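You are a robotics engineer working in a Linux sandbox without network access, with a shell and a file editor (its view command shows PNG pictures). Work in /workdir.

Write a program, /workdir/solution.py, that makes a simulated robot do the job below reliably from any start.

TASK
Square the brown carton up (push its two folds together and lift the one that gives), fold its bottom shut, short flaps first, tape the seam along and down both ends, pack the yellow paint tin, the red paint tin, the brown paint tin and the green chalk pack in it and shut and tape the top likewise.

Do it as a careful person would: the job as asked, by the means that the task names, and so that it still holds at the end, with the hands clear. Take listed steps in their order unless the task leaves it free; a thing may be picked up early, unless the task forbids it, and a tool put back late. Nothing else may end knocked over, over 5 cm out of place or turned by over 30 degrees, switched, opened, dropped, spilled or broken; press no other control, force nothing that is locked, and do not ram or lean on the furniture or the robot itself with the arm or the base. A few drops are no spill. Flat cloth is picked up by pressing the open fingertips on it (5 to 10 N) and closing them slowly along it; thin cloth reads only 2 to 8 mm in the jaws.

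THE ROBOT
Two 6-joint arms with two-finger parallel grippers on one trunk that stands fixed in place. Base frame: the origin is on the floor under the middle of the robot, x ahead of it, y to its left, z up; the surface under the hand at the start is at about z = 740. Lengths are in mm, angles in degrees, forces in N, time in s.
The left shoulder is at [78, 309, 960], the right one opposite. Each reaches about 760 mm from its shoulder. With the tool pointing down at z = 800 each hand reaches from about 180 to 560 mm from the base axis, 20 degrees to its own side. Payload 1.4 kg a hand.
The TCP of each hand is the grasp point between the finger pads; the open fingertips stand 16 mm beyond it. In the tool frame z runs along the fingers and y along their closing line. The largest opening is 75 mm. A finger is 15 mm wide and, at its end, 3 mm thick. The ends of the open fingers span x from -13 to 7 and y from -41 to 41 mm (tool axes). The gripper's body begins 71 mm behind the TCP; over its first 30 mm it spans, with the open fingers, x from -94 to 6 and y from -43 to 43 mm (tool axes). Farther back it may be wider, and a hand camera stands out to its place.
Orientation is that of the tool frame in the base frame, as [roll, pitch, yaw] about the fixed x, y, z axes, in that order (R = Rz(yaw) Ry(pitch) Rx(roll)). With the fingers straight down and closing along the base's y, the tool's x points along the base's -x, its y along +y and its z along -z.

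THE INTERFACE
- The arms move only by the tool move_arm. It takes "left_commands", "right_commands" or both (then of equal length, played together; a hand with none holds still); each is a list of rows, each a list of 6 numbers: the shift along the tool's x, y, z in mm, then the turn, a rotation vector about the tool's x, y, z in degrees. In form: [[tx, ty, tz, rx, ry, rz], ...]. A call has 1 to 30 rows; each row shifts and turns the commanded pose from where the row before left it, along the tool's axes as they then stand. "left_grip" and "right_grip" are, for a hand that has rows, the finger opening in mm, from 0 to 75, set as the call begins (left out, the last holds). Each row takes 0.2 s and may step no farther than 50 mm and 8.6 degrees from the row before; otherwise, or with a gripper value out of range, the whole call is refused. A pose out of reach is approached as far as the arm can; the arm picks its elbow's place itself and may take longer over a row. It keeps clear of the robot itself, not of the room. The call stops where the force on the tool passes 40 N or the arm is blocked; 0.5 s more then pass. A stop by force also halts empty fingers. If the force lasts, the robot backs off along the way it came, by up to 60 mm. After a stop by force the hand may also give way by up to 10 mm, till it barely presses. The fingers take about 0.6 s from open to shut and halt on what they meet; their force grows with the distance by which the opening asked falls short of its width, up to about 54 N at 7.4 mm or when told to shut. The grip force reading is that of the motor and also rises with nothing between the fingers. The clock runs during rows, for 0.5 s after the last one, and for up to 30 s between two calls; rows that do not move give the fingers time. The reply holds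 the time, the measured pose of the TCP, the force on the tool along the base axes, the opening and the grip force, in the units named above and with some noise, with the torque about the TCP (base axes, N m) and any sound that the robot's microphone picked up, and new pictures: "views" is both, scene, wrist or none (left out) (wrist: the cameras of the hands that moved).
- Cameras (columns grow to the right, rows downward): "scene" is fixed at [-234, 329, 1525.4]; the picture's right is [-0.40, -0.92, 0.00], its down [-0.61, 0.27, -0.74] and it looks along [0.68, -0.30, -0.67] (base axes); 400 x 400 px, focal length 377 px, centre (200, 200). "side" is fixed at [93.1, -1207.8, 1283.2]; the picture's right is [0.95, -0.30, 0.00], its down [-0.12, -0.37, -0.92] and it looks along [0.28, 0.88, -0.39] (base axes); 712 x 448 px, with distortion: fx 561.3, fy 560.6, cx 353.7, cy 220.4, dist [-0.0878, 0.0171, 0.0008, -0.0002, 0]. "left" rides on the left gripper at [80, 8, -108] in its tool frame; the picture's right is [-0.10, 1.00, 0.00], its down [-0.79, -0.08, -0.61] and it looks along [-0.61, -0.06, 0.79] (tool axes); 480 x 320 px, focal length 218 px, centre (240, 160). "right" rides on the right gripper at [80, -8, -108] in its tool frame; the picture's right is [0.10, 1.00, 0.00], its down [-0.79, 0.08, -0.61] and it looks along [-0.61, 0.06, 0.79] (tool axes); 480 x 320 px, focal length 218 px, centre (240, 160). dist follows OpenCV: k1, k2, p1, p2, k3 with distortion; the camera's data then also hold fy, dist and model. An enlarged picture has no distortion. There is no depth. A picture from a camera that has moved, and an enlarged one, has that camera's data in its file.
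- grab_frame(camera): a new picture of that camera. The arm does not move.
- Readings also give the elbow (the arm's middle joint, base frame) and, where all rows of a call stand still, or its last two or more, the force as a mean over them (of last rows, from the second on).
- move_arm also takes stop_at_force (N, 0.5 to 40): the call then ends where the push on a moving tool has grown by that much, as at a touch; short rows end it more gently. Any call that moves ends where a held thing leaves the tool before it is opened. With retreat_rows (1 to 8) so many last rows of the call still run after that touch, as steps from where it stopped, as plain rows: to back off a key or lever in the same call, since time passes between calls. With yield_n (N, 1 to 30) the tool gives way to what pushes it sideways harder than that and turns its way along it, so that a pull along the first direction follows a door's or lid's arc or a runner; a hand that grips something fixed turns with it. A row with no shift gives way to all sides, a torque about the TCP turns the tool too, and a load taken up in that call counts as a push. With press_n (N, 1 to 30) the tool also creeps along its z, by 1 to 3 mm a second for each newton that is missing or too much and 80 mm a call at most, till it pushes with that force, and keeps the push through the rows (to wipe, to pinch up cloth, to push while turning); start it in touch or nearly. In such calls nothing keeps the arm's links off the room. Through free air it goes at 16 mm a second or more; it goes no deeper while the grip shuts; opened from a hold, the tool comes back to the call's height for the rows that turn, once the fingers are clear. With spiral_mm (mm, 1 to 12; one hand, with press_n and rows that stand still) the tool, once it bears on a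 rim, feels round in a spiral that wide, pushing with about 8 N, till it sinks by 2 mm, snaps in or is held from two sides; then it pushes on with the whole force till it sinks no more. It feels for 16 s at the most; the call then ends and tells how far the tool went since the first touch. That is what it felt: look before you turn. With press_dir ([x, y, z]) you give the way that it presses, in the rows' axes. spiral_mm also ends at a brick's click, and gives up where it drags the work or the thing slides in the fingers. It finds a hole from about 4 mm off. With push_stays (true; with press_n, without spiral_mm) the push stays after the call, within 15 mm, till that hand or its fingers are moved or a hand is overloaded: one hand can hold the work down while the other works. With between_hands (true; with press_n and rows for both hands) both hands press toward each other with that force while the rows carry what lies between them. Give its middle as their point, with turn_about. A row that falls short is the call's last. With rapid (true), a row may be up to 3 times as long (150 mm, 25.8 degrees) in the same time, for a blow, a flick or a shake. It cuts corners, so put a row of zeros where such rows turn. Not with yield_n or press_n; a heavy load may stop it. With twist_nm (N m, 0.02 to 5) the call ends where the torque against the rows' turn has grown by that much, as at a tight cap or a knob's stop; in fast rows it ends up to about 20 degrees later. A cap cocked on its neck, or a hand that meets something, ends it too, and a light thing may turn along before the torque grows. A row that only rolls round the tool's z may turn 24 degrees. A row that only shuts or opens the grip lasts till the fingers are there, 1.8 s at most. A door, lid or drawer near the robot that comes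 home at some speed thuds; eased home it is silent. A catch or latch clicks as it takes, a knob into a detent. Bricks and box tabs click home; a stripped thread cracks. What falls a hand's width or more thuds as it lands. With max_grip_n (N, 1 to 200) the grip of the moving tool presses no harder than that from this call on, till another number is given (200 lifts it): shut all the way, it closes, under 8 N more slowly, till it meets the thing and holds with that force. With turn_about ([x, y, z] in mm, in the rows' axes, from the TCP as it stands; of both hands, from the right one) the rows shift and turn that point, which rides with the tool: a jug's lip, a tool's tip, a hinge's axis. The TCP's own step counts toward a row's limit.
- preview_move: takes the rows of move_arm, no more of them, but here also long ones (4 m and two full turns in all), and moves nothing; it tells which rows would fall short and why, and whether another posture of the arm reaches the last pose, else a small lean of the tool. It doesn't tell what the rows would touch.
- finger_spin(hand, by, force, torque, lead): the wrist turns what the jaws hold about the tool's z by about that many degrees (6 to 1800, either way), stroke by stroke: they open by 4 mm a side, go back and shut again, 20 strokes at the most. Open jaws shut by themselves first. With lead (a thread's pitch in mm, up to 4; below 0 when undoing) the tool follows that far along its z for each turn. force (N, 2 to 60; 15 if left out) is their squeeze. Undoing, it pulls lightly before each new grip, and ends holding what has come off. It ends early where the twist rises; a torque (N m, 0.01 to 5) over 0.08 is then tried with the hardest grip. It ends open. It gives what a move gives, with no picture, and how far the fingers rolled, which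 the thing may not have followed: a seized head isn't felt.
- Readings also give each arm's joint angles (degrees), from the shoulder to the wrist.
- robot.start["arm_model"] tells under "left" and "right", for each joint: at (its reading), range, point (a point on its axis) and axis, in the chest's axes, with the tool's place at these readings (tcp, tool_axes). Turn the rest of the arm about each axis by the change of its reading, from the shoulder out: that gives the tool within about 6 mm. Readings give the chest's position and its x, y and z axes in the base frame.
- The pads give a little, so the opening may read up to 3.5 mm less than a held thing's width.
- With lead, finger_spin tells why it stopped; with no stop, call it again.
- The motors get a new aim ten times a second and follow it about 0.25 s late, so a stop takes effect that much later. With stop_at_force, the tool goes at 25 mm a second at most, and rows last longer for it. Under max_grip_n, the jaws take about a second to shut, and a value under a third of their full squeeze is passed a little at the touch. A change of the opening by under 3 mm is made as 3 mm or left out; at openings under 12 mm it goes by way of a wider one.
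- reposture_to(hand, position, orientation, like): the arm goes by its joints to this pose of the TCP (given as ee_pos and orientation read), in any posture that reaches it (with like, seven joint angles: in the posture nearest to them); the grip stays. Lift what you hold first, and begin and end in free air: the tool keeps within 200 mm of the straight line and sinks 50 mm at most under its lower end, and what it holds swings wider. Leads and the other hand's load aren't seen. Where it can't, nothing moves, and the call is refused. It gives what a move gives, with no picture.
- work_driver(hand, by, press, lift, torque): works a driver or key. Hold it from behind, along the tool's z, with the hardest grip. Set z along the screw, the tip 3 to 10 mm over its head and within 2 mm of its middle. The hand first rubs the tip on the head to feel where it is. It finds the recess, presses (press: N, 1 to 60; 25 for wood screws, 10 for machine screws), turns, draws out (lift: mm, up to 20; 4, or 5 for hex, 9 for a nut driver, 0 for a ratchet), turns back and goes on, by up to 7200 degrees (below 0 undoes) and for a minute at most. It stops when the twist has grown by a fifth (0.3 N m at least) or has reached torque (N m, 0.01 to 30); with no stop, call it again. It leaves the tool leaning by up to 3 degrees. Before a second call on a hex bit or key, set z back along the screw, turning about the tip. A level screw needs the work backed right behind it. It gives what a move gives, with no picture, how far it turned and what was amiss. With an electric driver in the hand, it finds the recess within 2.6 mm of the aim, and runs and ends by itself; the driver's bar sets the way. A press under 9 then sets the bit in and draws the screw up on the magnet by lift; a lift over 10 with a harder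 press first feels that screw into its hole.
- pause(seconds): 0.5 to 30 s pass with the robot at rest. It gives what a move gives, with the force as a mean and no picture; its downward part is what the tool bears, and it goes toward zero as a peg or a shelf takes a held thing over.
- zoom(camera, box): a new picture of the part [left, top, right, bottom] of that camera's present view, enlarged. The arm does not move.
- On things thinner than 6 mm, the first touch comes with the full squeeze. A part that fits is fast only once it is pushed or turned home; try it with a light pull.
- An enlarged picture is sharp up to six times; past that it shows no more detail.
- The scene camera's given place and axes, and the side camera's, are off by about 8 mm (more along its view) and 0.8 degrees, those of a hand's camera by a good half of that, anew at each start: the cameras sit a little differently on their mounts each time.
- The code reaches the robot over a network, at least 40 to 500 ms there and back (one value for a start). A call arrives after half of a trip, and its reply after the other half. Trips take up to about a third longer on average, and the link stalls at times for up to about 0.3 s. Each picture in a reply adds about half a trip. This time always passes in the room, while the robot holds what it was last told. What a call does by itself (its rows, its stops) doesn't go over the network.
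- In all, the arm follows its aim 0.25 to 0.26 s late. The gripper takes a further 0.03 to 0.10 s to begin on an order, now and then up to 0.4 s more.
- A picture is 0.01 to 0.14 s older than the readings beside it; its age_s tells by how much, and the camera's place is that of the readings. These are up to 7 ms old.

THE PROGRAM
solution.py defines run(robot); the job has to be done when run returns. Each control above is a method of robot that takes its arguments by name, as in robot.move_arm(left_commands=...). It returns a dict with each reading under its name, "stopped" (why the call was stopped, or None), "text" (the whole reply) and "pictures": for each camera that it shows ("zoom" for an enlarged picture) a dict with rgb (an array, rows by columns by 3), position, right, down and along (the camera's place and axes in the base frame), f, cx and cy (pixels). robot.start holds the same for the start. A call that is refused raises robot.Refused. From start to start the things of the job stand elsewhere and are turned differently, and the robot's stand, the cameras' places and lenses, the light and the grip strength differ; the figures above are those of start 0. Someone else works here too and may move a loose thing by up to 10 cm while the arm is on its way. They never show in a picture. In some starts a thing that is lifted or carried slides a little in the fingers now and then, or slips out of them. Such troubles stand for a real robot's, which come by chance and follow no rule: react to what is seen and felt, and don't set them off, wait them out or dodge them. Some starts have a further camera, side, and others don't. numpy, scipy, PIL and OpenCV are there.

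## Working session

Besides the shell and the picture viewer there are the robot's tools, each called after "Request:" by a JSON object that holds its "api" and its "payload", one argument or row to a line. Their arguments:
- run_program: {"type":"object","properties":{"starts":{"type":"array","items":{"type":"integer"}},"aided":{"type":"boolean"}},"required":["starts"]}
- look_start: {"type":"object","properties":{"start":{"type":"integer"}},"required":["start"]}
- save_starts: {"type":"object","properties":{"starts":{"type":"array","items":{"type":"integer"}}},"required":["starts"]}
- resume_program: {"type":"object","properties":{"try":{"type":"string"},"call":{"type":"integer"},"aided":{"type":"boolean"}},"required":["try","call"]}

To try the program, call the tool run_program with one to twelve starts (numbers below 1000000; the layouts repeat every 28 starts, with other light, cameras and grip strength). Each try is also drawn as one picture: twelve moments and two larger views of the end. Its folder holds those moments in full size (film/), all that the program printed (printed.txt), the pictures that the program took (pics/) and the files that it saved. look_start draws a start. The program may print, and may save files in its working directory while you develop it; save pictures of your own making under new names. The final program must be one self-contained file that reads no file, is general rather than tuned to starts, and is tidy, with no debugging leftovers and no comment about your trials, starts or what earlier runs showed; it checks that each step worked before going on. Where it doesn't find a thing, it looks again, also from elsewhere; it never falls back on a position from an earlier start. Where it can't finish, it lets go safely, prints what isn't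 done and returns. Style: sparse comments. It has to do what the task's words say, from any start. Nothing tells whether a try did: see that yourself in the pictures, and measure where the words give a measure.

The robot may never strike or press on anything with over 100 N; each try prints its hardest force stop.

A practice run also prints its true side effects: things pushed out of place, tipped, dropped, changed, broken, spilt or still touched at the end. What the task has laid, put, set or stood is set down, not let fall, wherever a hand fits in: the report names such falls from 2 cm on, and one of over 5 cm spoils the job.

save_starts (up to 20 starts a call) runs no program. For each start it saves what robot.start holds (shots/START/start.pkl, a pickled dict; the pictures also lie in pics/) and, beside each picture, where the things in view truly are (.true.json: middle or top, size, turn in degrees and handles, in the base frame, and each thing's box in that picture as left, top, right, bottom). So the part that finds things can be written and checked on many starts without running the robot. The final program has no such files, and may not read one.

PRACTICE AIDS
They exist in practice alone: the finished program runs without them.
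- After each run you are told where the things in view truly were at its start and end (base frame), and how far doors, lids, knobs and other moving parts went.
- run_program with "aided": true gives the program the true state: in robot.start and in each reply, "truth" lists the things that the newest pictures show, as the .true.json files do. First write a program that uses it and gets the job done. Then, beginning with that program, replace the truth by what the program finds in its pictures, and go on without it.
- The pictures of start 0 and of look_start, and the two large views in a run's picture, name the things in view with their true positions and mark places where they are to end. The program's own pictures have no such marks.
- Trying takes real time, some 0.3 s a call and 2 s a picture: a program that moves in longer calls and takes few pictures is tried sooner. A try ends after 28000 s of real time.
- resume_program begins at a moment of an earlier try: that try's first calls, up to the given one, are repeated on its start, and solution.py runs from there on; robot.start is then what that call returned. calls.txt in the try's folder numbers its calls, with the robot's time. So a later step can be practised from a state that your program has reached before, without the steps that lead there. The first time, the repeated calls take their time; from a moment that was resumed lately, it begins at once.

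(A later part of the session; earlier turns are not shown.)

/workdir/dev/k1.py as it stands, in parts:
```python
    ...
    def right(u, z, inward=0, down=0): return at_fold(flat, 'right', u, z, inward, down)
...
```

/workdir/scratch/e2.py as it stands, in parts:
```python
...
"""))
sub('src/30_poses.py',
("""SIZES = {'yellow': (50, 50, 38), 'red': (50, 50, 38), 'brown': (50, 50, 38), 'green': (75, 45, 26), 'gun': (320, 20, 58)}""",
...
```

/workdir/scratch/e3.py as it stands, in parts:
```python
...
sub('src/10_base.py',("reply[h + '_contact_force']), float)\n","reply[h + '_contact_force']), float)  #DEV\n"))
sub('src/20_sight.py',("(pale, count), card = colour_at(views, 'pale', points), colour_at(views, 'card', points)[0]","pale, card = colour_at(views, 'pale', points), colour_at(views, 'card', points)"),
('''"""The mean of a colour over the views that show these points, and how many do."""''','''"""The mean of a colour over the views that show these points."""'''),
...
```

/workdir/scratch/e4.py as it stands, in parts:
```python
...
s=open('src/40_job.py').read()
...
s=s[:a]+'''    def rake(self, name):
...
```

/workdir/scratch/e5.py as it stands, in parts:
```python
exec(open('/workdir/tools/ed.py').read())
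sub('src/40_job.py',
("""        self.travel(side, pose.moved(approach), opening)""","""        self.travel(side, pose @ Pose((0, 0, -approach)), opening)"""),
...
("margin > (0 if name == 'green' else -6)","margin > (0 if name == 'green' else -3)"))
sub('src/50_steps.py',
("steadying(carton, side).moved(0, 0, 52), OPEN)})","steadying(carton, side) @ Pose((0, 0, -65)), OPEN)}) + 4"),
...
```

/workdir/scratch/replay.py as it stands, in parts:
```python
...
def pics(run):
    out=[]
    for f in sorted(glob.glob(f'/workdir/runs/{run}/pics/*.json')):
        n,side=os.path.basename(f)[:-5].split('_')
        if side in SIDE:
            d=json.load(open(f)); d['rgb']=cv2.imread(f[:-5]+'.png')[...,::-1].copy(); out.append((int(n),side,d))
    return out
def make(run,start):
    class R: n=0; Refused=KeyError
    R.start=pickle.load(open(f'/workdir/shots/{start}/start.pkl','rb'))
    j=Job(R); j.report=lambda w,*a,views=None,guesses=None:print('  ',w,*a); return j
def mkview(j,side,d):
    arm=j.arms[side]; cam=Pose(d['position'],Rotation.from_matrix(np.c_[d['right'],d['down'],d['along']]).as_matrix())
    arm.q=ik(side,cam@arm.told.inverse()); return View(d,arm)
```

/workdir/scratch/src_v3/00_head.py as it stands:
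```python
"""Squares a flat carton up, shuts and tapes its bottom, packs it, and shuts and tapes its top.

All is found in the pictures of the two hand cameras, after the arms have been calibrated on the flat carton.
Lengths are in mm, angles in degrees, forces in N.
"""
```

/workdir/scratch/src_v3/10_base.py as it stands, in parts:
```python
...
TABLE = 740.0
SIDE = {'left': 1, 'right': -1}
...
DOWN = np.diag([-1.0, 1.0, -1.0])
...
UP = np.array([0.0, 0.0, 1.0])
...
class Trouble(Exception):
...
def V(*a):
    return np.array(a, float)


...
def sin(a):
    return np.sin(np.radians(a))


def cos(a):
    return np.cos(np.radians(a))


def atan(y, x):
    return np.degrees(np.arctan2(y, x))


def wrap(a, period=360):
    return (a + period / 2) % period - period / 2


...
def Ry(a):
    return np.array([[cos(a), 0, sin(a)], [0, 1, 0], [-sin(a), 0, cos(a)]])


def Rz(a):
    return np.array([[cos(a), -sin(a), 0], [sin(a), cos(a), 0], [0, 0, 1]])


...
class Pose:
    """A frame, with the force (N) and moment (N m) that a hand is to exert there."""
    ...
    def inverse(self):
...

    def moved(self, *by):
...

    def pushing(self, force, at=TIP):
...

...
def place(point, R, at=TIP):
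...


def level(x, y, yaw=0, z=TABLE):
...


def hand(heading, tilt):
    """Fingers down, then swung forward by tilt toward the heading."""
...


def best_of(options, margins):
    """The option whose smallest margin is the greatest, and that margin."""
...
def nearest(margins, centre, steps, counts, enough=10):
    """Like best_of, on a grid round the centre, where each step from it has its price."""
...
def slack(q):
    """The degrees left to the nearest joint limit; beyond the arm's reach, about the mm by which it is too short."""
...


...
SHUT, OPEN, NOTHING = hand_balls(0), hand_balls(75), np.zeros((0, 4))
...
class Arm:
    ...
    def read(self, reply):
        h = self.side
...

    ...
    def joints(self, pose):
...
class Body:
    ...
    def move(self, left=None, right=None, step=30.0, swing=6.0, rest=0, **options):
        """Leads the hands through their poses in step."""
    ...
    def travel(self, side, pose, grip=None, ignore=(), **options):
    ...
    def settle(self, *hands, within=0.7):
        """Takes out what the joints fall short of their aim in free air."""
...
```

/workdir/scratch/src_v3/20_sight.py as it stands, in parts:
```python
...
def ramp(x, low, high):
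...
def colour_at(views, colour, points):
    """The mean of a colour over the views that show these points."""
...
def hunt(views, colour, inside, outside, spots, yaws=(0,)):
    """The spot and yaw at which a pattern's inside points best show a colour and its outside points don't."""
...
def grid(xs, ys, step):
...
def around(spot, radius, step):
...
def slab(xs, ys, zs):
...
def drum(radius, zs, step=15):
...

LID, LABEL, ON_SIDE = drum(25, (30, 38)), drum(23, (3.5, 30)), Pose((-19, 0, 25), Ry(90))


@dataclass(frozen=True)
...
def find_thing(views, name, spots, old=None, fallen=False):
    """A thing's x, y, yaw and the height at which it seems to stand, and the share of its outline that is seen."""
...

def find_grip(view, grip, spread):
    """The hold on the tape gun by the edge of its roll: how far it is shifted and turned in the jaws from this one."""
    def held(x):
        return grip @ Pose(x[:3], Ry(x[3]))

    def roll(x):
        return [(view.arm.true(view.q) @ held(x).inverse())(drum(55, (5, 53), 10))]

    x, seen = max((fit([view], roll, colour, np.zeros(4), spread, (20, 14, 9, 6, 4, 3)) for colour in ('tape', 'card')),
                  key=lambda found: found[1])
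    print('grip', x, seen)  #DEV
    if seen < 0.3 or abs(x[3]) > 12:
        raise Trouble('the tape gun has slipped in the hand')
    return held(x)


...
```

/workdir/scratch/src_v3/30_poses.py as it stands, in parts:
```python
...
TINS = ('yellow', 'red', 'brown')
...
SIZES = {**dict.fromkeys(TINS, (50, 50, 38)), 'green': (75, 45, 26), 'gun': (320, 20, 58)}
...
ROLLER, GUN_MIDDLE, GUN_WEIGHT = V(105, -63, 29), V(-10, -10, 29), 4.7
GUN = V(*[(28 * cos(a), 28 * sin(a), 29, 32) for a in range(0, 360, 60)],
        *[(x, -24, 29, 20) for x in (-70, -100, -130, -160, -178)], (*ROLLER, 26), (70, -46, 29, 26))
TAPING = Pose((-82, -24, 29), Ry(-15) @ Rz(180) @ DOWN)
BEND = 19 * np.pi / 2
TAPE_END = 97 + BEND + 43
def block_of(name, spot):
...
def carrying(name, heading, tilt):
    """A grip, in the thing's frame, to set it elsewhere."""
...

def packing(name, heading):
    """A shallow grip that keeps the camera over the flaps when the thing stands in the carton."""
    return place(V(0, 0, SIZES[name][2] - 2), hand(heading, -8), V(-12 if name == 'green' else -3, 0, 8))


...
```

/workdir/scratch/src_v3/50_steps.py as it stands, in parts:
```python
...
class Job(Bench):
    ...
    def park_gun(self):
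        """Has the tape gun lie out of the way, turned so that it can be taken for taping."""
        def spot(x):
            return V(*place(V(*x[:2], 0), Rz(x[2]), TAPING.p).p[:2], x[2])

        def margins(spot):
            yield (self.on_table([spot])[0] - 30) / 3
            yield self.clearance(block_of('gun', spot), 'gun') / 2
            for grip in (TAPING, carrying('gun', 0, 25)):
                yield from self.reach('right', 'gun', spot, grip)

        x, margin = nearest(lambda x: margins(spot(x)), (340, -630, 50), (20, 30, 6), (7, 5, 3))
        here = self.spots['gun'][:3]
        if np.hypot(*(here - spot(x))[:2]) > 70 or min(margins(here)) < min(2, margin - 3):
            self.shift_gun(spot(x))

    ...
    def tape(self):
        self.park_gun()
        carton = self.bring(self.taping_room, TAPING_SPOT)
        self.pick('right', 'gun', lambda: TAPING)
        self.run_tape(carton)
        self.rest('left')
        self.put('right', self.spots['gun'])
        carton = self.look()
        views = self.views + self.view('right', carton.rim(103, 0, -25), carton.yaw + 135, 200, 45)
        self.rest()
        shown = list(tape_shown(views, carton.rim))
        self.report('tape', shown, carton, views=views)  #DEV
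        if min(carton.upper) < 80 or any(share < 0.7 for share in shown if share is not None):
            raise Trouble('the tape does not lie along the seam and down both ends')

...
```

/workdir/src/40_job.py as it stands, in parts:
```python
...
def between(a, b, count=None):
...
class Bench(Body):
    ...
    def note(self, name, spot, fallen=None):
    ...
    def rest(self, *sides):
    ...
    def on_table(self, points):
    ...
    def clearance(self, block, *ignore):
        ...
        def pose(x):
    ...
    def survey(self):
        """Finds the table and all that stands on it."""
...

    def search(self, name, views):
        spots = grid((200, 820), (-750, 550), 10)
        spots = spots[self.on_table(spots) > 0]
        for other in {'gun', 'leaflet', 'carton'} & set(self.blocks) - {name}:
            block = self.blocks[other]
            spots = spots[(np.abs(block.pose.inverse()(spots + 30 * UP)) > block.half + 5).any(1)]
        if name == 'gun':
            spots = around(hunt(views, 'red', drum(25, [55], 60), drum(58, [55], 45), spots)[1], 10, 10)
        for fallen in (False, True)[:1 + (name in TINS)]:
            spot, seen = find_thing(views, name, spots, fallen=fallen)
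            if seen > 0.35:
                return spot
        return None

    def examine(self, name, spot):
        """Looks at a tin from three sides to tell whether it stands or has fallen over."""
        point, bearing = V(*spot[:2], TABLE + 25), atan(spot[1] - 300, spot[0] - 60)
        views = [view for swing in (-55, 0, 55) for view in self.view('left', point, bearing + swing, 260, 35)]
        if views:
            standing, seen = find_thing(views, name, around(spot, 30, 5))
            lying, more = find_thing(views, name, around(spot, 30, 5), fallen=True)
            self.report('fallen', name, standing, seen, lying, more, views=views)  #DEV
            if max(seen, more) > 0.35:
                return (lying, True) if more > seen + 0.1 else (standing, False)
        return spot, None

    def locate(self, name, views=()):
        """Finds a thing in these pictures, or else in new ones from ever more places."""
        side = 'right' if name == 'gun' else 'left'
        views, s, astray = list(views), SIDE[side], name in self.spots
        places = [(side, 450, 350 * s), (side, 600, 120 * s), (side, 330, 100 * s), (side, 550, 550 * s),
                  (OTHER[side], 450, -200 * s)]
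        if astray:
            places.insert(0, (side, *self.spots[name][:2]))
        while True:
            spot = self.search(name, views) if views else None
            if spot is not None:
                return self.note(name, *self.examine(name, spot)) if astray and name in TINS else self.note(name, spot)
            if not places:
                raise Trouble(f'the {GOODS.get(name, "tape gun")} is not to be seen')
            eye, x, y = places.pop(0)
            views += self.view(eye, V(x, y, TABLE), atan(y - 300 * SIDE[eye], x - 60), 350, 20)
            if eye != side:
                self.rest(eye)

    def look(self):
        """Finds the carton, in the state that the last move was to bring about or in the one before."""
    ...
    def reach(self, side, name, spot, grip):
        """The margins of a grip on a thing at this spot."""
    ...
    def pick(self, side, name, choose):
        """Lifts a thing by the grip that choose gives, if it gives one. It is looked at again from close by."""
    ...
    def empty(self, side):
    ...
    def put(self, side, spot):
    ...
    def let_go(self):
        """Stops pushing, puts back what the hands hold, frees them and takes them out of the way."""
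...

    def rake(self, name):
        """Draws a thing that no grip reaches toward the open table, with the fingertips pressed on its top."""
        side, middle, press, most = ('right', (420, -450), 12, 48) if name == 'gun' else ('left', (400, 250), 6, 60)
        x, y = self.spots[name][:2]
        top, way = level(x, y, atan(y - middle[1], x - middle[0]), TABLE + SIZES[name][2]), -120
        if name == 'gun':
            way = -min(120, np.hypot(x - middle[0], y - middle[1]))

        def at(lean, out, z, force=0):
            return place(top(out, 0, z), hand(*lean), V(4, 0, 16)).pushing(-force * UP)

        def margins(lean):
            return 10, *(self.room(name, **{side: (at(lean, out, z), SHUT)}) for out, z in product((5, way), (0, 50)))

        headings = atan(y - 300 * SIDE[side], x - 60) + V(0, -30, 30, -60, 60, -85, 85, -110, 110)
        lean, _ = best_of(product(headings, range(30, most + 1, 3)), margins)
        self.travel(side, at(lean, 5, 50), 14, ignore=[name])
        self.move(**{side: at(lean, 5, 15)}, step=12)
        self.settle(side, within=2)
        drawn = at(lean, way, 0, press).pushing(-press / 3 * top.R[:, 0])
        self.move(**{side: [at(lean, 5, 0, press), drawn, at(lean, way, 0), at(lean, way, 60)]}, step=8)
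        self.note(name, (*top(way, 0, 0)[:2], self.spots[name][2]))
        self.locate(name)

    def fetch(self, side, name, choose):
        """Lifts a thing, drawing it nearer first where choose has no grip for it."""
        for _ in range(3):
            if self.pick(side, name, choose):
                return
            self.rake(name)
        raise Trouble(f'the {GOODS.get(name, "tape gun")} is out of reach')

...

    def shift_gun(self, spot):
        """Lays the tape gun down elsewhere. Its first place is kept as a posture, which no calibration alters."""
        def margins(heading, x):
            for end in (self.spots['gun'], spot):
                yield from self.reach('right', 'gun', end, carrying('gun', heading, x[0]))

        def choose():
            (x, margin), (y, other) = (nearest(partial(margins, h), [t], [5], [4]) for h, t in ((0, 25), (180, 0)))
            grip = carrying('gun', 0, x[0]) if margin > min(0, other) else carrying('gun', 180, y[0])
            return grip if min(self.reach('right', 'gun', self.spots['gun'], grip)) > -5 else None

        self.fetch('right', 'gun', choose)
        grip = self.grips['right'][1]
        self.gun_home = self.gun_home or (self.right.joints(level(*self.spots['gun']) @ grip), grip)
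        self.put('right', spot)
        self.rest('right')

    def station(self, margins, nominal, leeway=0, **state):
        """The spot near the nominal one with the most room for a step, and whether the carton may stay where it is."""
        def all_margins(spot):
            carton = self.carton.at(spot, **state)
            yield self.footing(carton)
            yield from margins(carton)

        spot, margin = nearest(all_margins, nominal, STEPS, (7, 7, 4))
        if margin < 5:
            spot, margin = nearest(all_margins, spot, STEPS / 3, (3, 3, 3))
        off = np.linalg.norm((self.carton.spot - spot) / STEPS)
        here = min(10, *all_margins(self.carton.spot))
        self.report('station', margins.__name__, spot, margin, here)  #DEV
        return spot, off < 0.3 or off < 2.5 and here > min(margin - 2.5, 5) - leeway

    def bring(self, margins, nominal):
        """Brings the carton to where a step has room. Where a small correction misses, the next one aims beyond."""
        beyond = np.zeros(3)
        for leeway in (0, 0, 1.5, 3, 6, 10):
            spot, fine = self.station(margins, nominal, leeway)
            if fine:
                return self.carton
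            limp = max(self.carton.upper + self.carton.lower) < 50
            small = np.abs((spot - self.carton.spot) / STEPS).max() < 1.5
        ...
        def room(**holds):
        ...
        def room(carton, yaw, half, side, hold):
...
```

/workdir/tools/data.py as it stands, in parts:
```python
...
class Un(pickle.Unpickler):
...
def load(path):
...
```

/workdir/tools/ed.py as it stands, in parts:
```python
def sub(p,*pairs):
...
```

View /workdir/scratch/a.png

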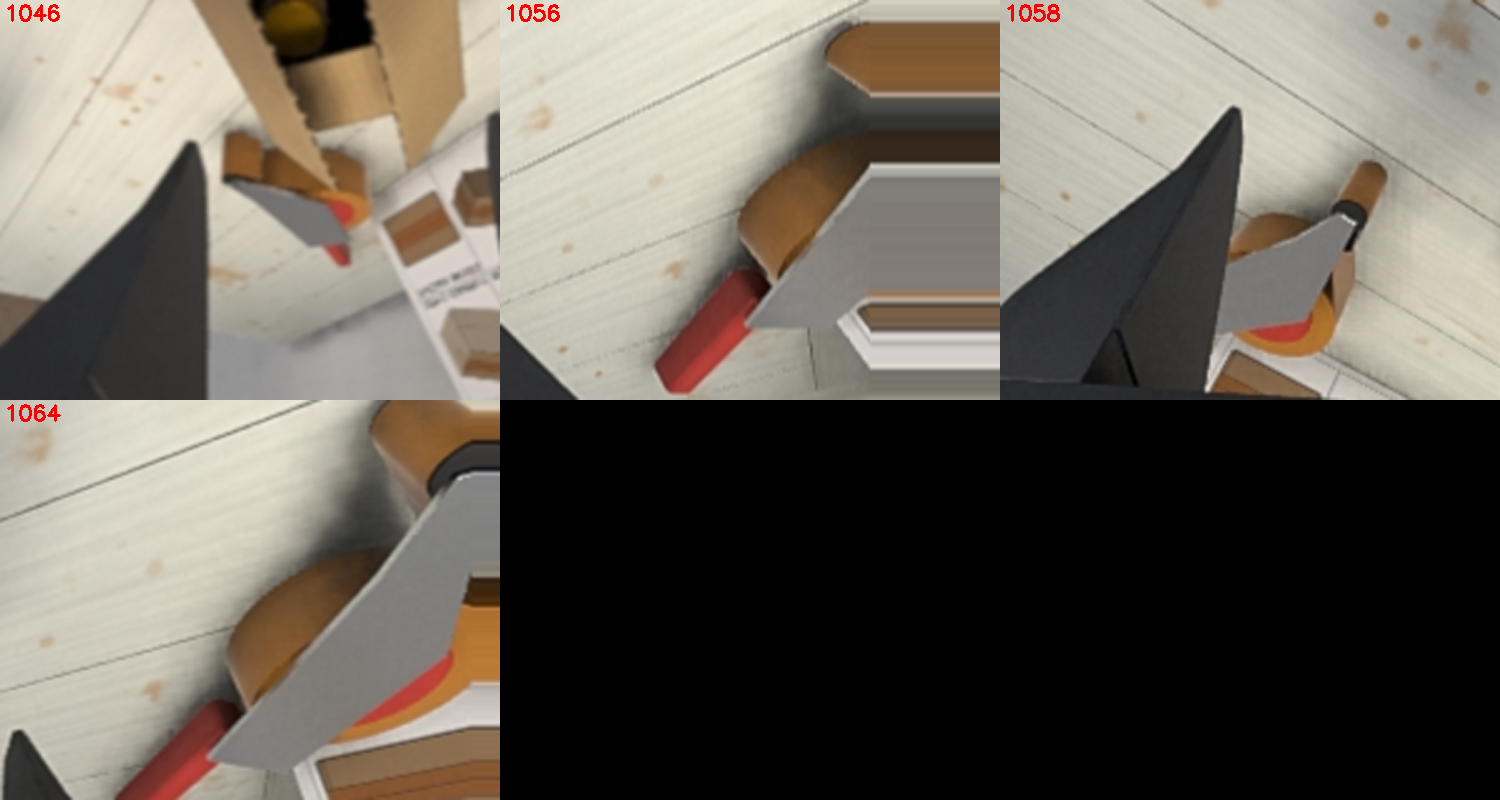

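```bash
cd /workdir && python - <<'E'
import sys; sys.path.insert(0,'tools')
from ed import *
sub('src/20_sight.py',('''    if name == 'gun':
        colour, shapes = 'red', [[drum(37, (54, 55)), slab((-190, -64), (-34.5, -14), (15, 43))]]
        inside = np.vstack([drum(22, [55], 90), slab((-180, -145, -110, -74), [-23], [35])])
        outside = np.vstack([drum(55, [55], 90), slab((-165, -105), (-60, 14), [35]), slab((-203, -52), [-23], [35])])
''','''    if name == 'gun':
        colour, shapes = 'red', [[HANDLE] if fallen else [drum(37, (54, 55)), HANDLE]]
        inside = slab((-180, -145, -110, -74), [-23], [35])
        outside = np.vstack([slab((-165, -105), (-60, 14), [35]), slab((-203, -52), [-23], [35])])
        if not fallen:
            inside, outside = np.vstack([drum(22, [55], 90), inside]), np.vstack([drum(55, [55], 90), outside])
'''),('''def find_grip(view, grip, spread):''','''def find_overturned_gun(views, spots):
    """The tape gun with its side plate up. Its handle gives the place, the rim of its roll which way it points."""
    spot, seen = find_thing(views, 'gun', spots, fallen=True)
    if seen < 0.35:
        return None
    other = V(*level(*spot)(-254, -48, 0)[:2], wrap(spot[2] + 180), spot[3])
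    rim = drum(48, [54])[14:23] + (0, -48, 0)
    share, k = max((colour_at(views, 'card', level(*x)(rim)).mean(), k) for k, x in enumerate((spot, other)))
    return (spot, other)[k] if share > 0.45 else None


def find_grip(view, grip, spread):'''),
('''LID, LABEL, ON_SIDE = drum(25, (30, 38)), drum(23, (3.5, 30)), Pose((-19, 0, 25), Ry(90))
''','''LID, LABEL, ON_SIDE = drum(25, (30, 38)), drum(23, (3.5, 30)), Pose((-19, 0, 25), Ry(90))
HANDLE = slab((-190, -64), (-34.5, -14), (15, 43))
'''))
sub('src/30_poses.py',('''BEND = 19 * np.pi / 2''','''HANDLE_END, GUN_LENGTH = V(-168, -24, 29), 290
HANGING = V(*[(0, 0, z, 30) for z in range(0, 100, 30)], *[(0, y, z, 35) for y in (-45, 45) for z in (150, 205, 260)])
BEND = 19 * np.pi / 2'''),
('''def packing(name, heading):''','''def laying_down(spot, roll, angle, above=0):
    """The hand on the handle's end while the tape gun stands on its nose, at an angle from the plumb line."""
    point = HANDLE_END * (1, 1, sin(angle)) + GUN_LENGTH * V(1 - sin(angle), 0, cos(angle)) + above * UP
    return level(*spot) @ Pose(point, Ry(-35) @ Rz(roll) @ DOWN)


def packing(name, heading):'''))
between('src/40_job.py','    def search(self, name, views):','    def examine(','''    def search(self, name, views):
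        """A thing's spot in these pictures, if they show it, and whether it is the tape gun and lies overturned."""
        spots = grid((200, 820), (-750, 550), 10)
        spots = spots[self.on_table(spots) > 0]
        for other in {'gun', 'leaflet', 'carton'} & set(self.blocks) - {name}:
            block = self.blocks[other]
            spots = spots[(np.abs(block.pose.inverse()(spots + 30 * UP)) > block.half + 5).any(1)]
        likely = spots
        if name == 'gun':
            likely = around(hunt(views, 'red', drum(25, [55], 60), drum(58, [55], 45), spots)[1], 10, 10)
        for fallen in (False, True)[:1 + (name in TINS)]:
            spot, seen = find_thing(views, name, likely, fallen=fallen)
            if seen > 0.35:
                return spot, None
        if name == 'gun' and name in self.spots:
            return find_overturned_gun(views, spots[spots[:, 1] < 100]), True
        return None, None

''')
sub('src/40_job.py',('''            spot = self.search(name, views) if views else None
            if spot is not None:
                return self.note(name, *self.examine(name, spot)) if astray and name in TINS else self.note(name, spot)
''','''            spot, fallen = self.search(name, views) if views else (None, None)
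            if spot is not None:
                return self.note(name, *(self.examine(name, spot) if astray and name in TINS else (spot, fallen)))
'''))
between('src/40_job.py','    def rake(self, name):','    def fetch(','''    def rake(self, name):
        """Draws a thing that no grip reaches toward the open table, with the fingertips pressed on its top."""
        x, y, yaw = self.spots[name][:3]
        side, goal, way, press, steepest = 'left', (400, 250), 120, 6, 60
        if name == 'gun':
            goal, _ = best_of(product((420, 450, 390), (-450, -490, -530, -410)), lambda goal: (
                15, self.on_table([goal])[0] - 20, self.clearance(block_of(name, (*goal, yaw)), name)))
            side, way, press, steepest = 'right', min(120, np.hypot(x - goal[0], y - goal[1])), 12, 48
        top = level(x, y, atan(y - goal[1], x - goal[0]), TABLE + SIZES[name][2])

        def at(lean, out, z, force=0):
            return place(top(out, 0, z), hand(*lean), V(4, 0, 16)).pushing(-force * UP)

        def margins(lean):
            return 10, *(self.room(name, **{side: (at(lean, out, z), SHUT)}) for out, z in product((5, -way), (0, 50)))

        headings = atan(y - 300 * SIDE[side], x - 60) + V(0, -30, 30, -60, 60, -85, 85, -110, 110)
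        lean, _ = best_of(product(headings, range(30, steepest + 1, 3)), margins)
        self.travel(side, at(lean, 5, 50), 14, ignore=[name])
        self.move(**{side: at(lean, 5, 15)}, step=12)
        self.settle(side, within=2)
        drawn = at(lean, -way, 0, press).pushing(-press / 3 * top.R[:, 0])
        self.move(**{side: [at(lean, 5, 0, press), drawn, at(lean, -way, 0), at(lean, -way, 60)]}, step=8)
        self.note(name, (*top(-way, 0, 0)[:2], yaw))
        self.locate(name)
        if name == 'gun':  # its handle may have pushed the carton
            self.look()

''')
between('src/40_job.py','    def shift_gun(self, spot):','    def station(','''    def shift_gun(self, spot):
        """Lays the tape gun down elsewhere. Its first place is kept as a posture, which no calibration alters."""
        def margins(heading, x):
            for end in (self.spots['gun'], spot):
                yield from self.reach('right', 'gun', end, carrying('gun', heading, x[0]))

        def choose():
            if self.fallen['gun']:
                raise Trouble('the tape gun lies overturned')
            found = []
            for heading, tilt in ((0, 25), (180, 0)):
                x, margin = nearest(partial(margins, heading), [tilt], [5], [4])
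                grip = carrying('gun', heading, x[0])
                if min(self.reach('right', 'gun', self.spots['gun'], grip)) > -5:
                    found.append((min(margin, 0), grip))
            return max(found, key=lambda option: option[0], default=(0, None))[1]

        if self.fallen['gun']:
            self.turn_gun_back()
        self.fetch('right', 'gun', choose)
        grip = self.grips['right'][1]
        self.gun_home = self.gun_home or (self.right.joints(level(*self.spots['gun']) @ grip), grip)
        self.put('right', spot)
        self.rest('right')

    def turn_gun_back(self):
        """Held by the handle's end, the tape gun swings in the jaws till it hangs, and is laid down the other way."""
        def choose():
            grips = (Pose(HANDLE_END, hand(*x)) for x in product((0, 180), (5, 15, -5, 25, -15)))
            grip, margin = best_of(grips, lambda grip: [10, *self.reach('right', 'gun', self.spots['gun'], grip)])
            return grip if margin > -3 else None

        def margins(spot):
            yield 12
            yield (self.on_table([spot])[0] - 30) / 3
            yield self.clearance(block_of('gun', spot)) / 2
            for x in ((35, 60), (60, 0), (90, 0)):
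                yield self.room(right=(laying_down(spot, roll, *x), OPEN))

        self.fetch('right', 'gun', choose)
        arm, roll = self.right, 180 * (self.grips['right'][1].R[1, 1] > 0)
        spot, _ = best_of(product((520, 480, 440, 560), (-500, -540, -460), range(-150, 100, 15)), margins)
        heading, bearing = atan(arm.aim.R[1, 1], arm.aim.R[0, 1]) - 90, atan(arm.aim.p[1] + 300, arm.aim.p[0] - 60)
        high = Pose(level(60, -300, bearing)(320, 0, GUN_LENGTH + 45), hand(heading, 0))
        try:
            arm.held, arm.load = HANGING, (GUN_WEIGHT, V(0, 0, 160))
            self.move(right=high, step=15)
            for force in (40, 28, 20, 14, 200):
                self.move(right=high, max_grip_n=force, rest=5)
            self.travel('right', laying_down(spot, roll, 35, 60))
            self.move(right=[laying_down(spot, roll, 35, 10), laying_down(spot, roll, 45)], step=10)
            arm.load = None
            self.move(right=[laying_down(spot, roll, a) for a in range(50, 91, 5)], step=12, max_grip_n=14)
        finally:
            self.empty('right')
            self.note('gun', spot)
            self.move(right=arm.aim, max_grip_n=200)
        self.grip('right', 75)
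        self.move(right=(arm.aim @ Pose((0, 0, -50))).moved(0, 0, 40))
        self.locate('gun')

''')
E
cat > scratch/g139.py <<'E'
exec(open('/workdir/scratch/replay.py').read())
j=make('131_start139',139); j.__dict__.update(Un(open('/workdir/scratch/j139.pkl','rb')).load()); P=pics('131_start139')
vs=[(n,mkview(j,s,d)) for n,s,d in sorted(P,key=lambda p:p[0]) if 1053<=n<=1092]
for a,b in ((1056,1056),(1056,1058),(1056,1060),(1056,1062),(1056,1064),(1056,1066),(1079,1082),(1079,1084),(1079,1090)):
    t=time.time(); v=[x for n,x in vs if a<=n<=b]; print(a,b,j.search('gun',v),round(time.time()-t,1))
    sp=grid((300,820),(-750,100),10); s,seen=find_thing(v,'gun',sp,fallen=True)
    if s is not None:
        o=V(*level(*s)(-254,-48,0)[:2],s[2]+180,s[3]); rim=drum(48,[54])[14:23]+(0,-48,0)
        print('    ',s,round(seen,2),[round(float(colour_at(v,'card',level(*x)(rim)).mean()),2) for x in (s,o)])
E
python scratch/g139.py
```

```text
1056 1056 (None, True) 0.1
     [ 617.3 -322.1  142.5  738.9] 0.77 [0.0, 0.0]
1056 1058 (None, True) 0.2
     [ 617.3 -322.1  142.5  738.9] 0.77 [0.4, 0.0]
1056 1060 (None, True) 0.3
     [ 617.3 -322.1  142.5  738.9] 0.77 [0.41, 0.0]
1056 1062 (array([ 617.3, -322.1,  142.5,  738.9]), True) 0.4
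     [ 617.3 -322.1  142.5  738.9] 0.77 [0.55, 0.0]
1056 1064 (array([ 609.4, -342.7,  149.8,  741.2]), True) 0.5
     [ 609.4 -342.7  149.8  741.2] 0.78 [0.48, 0.0]
1056 1066 (array([ 609.4, -342.7,  149.8,  741.2]), True) 0.6
     [ 609.4 -342.7  149.8  741.2] 0.78 [0.48, 0.0]
1079 1082 (None, True) 0.2
     [ 605.3 -344.8  150.8  741.2] 0.93 [0.0, 0.0]
1079 1084 (array([ 605.3, -344.8,  150.8,  741.2]), True) 0.3
     [ 605.3 -344.8  150.8  741.2] 0.93 [0.47, 0.0]
1079 1090 (array([ 609.4, -342.3,  149.7,  741.4]), True) 0.6
     [ 609.4 -342.3  149.7  741.4] 0.8 [0.47, 0.0]
```

```bash
cd /workdir && python - <<'E'
import sys; sys.path.insert(0,'tools')
from ed import *
sub('src/20_sight.py',('share > 0.45 else None','share > 0.3 else None'))
sub('src/50_steps.py',("        if np.hypot(*(here - spot(x))[:2]) > 70 or min(margins(here)) < min(2, margin - 3):","        if self.fallen['gun'] or np.hypot(*(here - spot(x))[:2]) > 70 or min(margins(here)) < min(2, margin - 3):"),
("""        self.pick('right', 'gun', lambda: TAPING)
""","""        if not self.pick('right', 'gun', lambda: None if self.fallen['gun'] else TAPING):
            raise Trouble('the tape gun lies overturned')
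"""))
E
cat > scratch/flip_test.py <<'E'


def run(robot):
    import traceback
    np.set_printoptions(precision=0, suppress=True)
    job = Job(robot)
    job.rest()
    job.survey()
    home = job.spots['gun'].copy()
    cases = [(600, -420, 150), (500, -520, 70), (480, -520, -100), None, (560, -480, -150), (560, -450, 30)]
    case = cases[int(robot.start['left_ee_pos'][0] * 10) % 6]
    lift, move = job.lift, job.move

    def told(side, name, grip):
        r = lift(side, name, grip)
        print('  lift', r, grip.p, 'heading', round(atan(grip.R[1, 1], grip.R[0, 1]) - 90), 'z', grip.R[:, 2] * 100)
        return r

    def moved(*a, **k):
        move(*a, **k)
        if 'max_grip_n' in k or job.right.held is HANGING:
            r = job.reply
            print('    ', k.get('max_grip_n'), job.right.pose.p, job.right.aim.p, r['right_gripper_width'], r['right_finger_force'], r['right_contact_force'], r.get('sound'))
            if k.get('max_grip_n') != 28:
                robot.grab_frame(camera='scene')
    job.lift, job.move = told, moved

    def stray():
        if case:
            grips = [Pose((-102, -24, 29), hand(*x)) for x in product((0, 180), (5, 15, 25, -5))]
            job.fetch('right', 'gun', lambda: best_of(grips, lambda g: [m for s in (job.spots['gun'], case) for m in job.reach('right', 'gun', s, g)])[0])
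            job.still_there, keep = (lambda *a: False), job.still_there
            try:
                job.put('right', V(*case))
            finally:
                job.still_there = keep

    for what, step in (('park', job.park_gun), ('flip', job.turn_gun_back), ('stray', stray), ('park', job.park_gun), ('home', job.return_gun)):
        try:
            step()
        except Exception:
            print(traceback.format_exc()[-400:])
            job.let_go()
        print(what, job.spots['gun'], job.fallen['gun'], 'case', case, 'home', home, 't', round(job.reply['time_s']))
E
cat src/00_head.py src/10_base.py src/20_sight.py src/30_poses.py src/40_job.py src/50_steps.py scratch/flip_test.py | grep -v '#DEV' > solution.py && python -m py_compile solution.py && cat > scratch/lay.py <<'E'
exec(open('/workdir/scratch/replay.py').read())
j=make('131_start139',139); j.__dict__.update(Un(open('/workdir/scratch/j139.pkl','rb')).load()); del j.blocks['gun']
for roll in (0,180):
    def margins(spot):
        yield 12
        yield (j.on_table([spot])[0] - 30) / 3
        yield j.clearance(block_of('gun', spot)) / 2
        for x in ((35, 60), (60, 0), (90, 0)):
            yield j.room(right=(laying_down(spot, roll, *x), OPEN))
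    print(roll,best_of(product((520, 480, 440, 560), (-500, -540, -460), range(-150, 100, 15)), margins))
for b in (-50,-20,10):
    print(b,[round(slack(j.right.joints(Pose(level(60,-300,b)(320,0,335),hand(b+h,0))))) for h in range(-120,121,20)])
E
python scratch/lay.py
```

```text
0 ((520, -500, -60), 12)
180 ((440, -460, 30), 12)
-50 [-12, -13, -15, -16, -17, -19, -19, -19, -17, -16, -15, -13, -12]
-20 [-13, -13, -15, -16, -18, -19, -19, -19, -18, -16, -15, -13, -13]
10 [-13, -13, -15, -16, -18, -19, -19, -19, -18, -16, -15, -13, -13]
```

```bash
cd /workdir && cat >> scratch/lay.py <<'E'
for z in (325,335):
  for lean in (0,10,20,25,30):
    for r in (320,370,420,460):
        print(z,lean,r,[round(slack(j.right.joints(level(60,-300,-25)@Pose((r,0,z),Ry(-lean)@hand(h,0))))) for h in range(-120,121,30)])
E
python scratch/lay.py | tail -20
```

```text
335 0 320 [-13, -14, -16, -18, -19, -18, -16, -14, -13]
335 0 370 [-17, -21, -22, -21, -23, -21, -22, -21, -17]
335 0 420 [-21, -28, -41, -51, -54, -51, -41, -28, -21]
335 0 460 [-38, -53, -68, -78, -82, -78, -68, -53, -39]
335 10 320 [0, -1, -3, -4, -5, -4, -3, -1, 0]
335 10 370 [-1, -4, -7, -11, -12, -11, -7, -4, -1]
335 10 420 [-6, -12, -16, -26, -29, -26, -16, -12, -6]
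335 10 460 [-11, -25, -40, -51, -55, -51, -40, -25, -11]
335 20 320 [7, 12, 10, 9, 8, 9, 10, 12, 5]
335 20 370 [6, 11, 9, 6, 5, 6, 9, 11, 4]
335 20 420 [5, 8, 4, -1, -3, -1, 4, 8, 3]
335 20 460 [4, 3, -8, -22, -26, -22, -9, 3, 2]
335 25 320 [7, 18, 16, 15, 15, 15, 16, 18, 6]
335 25 370 [6, 19, 16, 14, 13, 14, 16, 19, 4]
335 25 420 [5, 17, 13, 10, 8, 10, 13, 17, 3]
335 25 460 [4, 13, 7, -3, -11, -4, 7, 13, 2]
335 30 320 [7, 24, 23, 21, 21, 21, 23, 24, 6]
335 30 370 [6, 26, 23, 21, 21, 21, 23, 26, 4]
335 30 420 [5, 25, 22, 19, 18, 19, 22, 25, 3]
335 30 460 [4, 23, 18, 12, 8, 12, 18, 23, 2]
```

```bash
cd /workdir && python - <<'E'
import sys; sys.path.insert(0,'tools')
from ed import *
between('src/30_poses.py','def laying_down(','def packing(name','''def laying_down(spot, roll, hang, angle, above=0):
    """The hand on the handle's end while the tape gun stands on its nose, at an angle from the plumb line."""
    point = HANDLE_END * (1, 1, sin(angle)) + GUN_LENGTH * V(1 - sin(angle), 0, cos(angle)) + above * UP
    return level(*spot) @ Pose(point, Ry(-35) @ Rz(roll) @ DOWN @ Ry(-hang * ramp(angle, 80, 45)))


''')
between('src/40_job.py',"            for x in ((35, 60), (60, 0), (90, 0)):","        self.grip('right', 75)\n        self.move(right=(arm.aim @",'''            for x in ((35, 60), (45, 0), (65, 0), (90, 0)):
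                yield self.room(right=(laying_down(spot, roll, hang, *x), OPEN))

        self.fetch('right', 'gun', choose)
        arm, roll = self.right, 180 * (self.grips['right'][1].R[1, 1] > 0)
        heading, bearing = atan(arm.aim.R[1, 1], arm.aim.R[0, 1]) - 90, atan(arm.aim.p[1] + 300, arm.aim.p[0] - 60)
        high = level(60, -300, bearing) @ Pose((350, 0, GUN_LENGTH + 45), Ry(-22) @ hand(heading - bearing, 0))
        hang = atan(-high.R[2, 0], -high.R[2, 2])
        spot, _ = best_of(product((520, 480, 440, 560), (-500, -540, -460), range(-150, 100, 15)), margins)
        try:
            arm.held = np.c_[HANGING[:, :3] @ Ry(hang).T, HANGING[:, 3]]
            arm.load = GUN_WEIGHT, Ry(hang) @ V(0, 0, 160)
            self.move(right=high, step=15)
            for force in (40, 28, 21, 16, 200):
                self.move(right=high, max_grip_n=force, rest=5)
            self.travel('right', laying_down(spot, roll, hang, 35, 60))
            self.move(right=[laying_down(spot, roll, hang, *x) for x in ((35, 10), (45, 0))], step=10)
            arm.load = None
            self.move(right=[laying_down(spot, roll, hang, a) for a in range(50, 91, 5)], step=12, max_grip_n=16)
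        finally:
            self.empty('right')
            self.note('gun', spot)
            self.move(right=arm.aim, max_grip_n=200)
''')
E
sed -i "s/if 'max_grip_n' in k or job.right.held is HANGING:/if 'max_grip_n' in k or len(job.right.held) == len(HANGING):/" scratch/flip_test.py
cat > scratch/lay.py <<'E'
exec(open('/workdir/scratch/replay.py').read())
j=make('131_start139',139); j.__dict__.update(Un(open('/workdir/scratch/j139.pkl','rb')).load()); del j.blocks['gun']
print(len(HANGING),len(GUN))
for roll,hang in product((0,180),(-10,0,10,22)):
    def margins(spot):
        yield 12
        yield (j.on_table([spot])[0] - 30) / 3
        yield j.clearance(block_of('gun', spot)) / 2
        for x in ((35, 60), (45, 0), (65, 0), (90, 0)):
            yield j.room(right=(laying_down(spot, roll, hang, *x), OPEN))
    print(roll,hang,best_of(product((520, 480, 440, 560), (-500, -540, -460), range(-150, 100, 15)), margins))
E
python scratch/lay.py
cat src/00_head.py src/10_base.py src/20_sight.py src/30_poses.py src/40_job.py src/50_steps.py scratch/flip_test.py | grep -v '#DEV' > solution.py && python -m py_compile solution.py; python - <<'E'
import pickle
for i in range(0,32):
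    s=pickle.load(open(f'/workdir/shots/{i}/start.pkl','rb')); print(i,int(s['left_ee_pos'][0]*10)%6,end='; ')
E
```

```text
10 13
0 -10 ((480, -500, -45), 12)
0 0 ((520, -500, -60), 12)
0 10 ((520, -500, -75), 12)
0 22 ((520, -500, -75), 12)
180 -10 ((480, -500, 30), 12)
180 0 ((440, -460, 30), 12)
180 10 ((440, -460, -75), 7.04080946574264)
180 22 ((440, -460, -75), 0.48920105255602664)
0 4; 1 3; 2 4; 3 0; 4 3; 5 5; 6 3; 7 0; 8 4; 9 0; 10 5; 11 2; 12 2; 13 0; 14 2; 15 3; 16 4; 17 4; 18 5; 19 4; 20 4; 21 1; 22 0; 23 0; 24 2; 25 4; 26 2; 27 5; 28 3; 29 5; 30 4; 31 3; 
```

```bash
cd /workdir && sed -i "s/for x in ((35, 60), (45, 0), (65, 0), (90, 0)):/for x in ((35, 45), (45, 0), (65, 0), (90, 0)):/; s/laying_down(spot, roll, hang, 35, 60))/laying_down(spot, roll, hang, 35, 45))/" src/40_job.py && cat src/00_head.py src/10_base.py src/20_sight.py src/30_poses.py src/40_job.py src/50_steps.py scratch/flip_test.py | grep -v '#DEV' > solution.py && python -m py_compile solution.py
```

```text
(no output)
```

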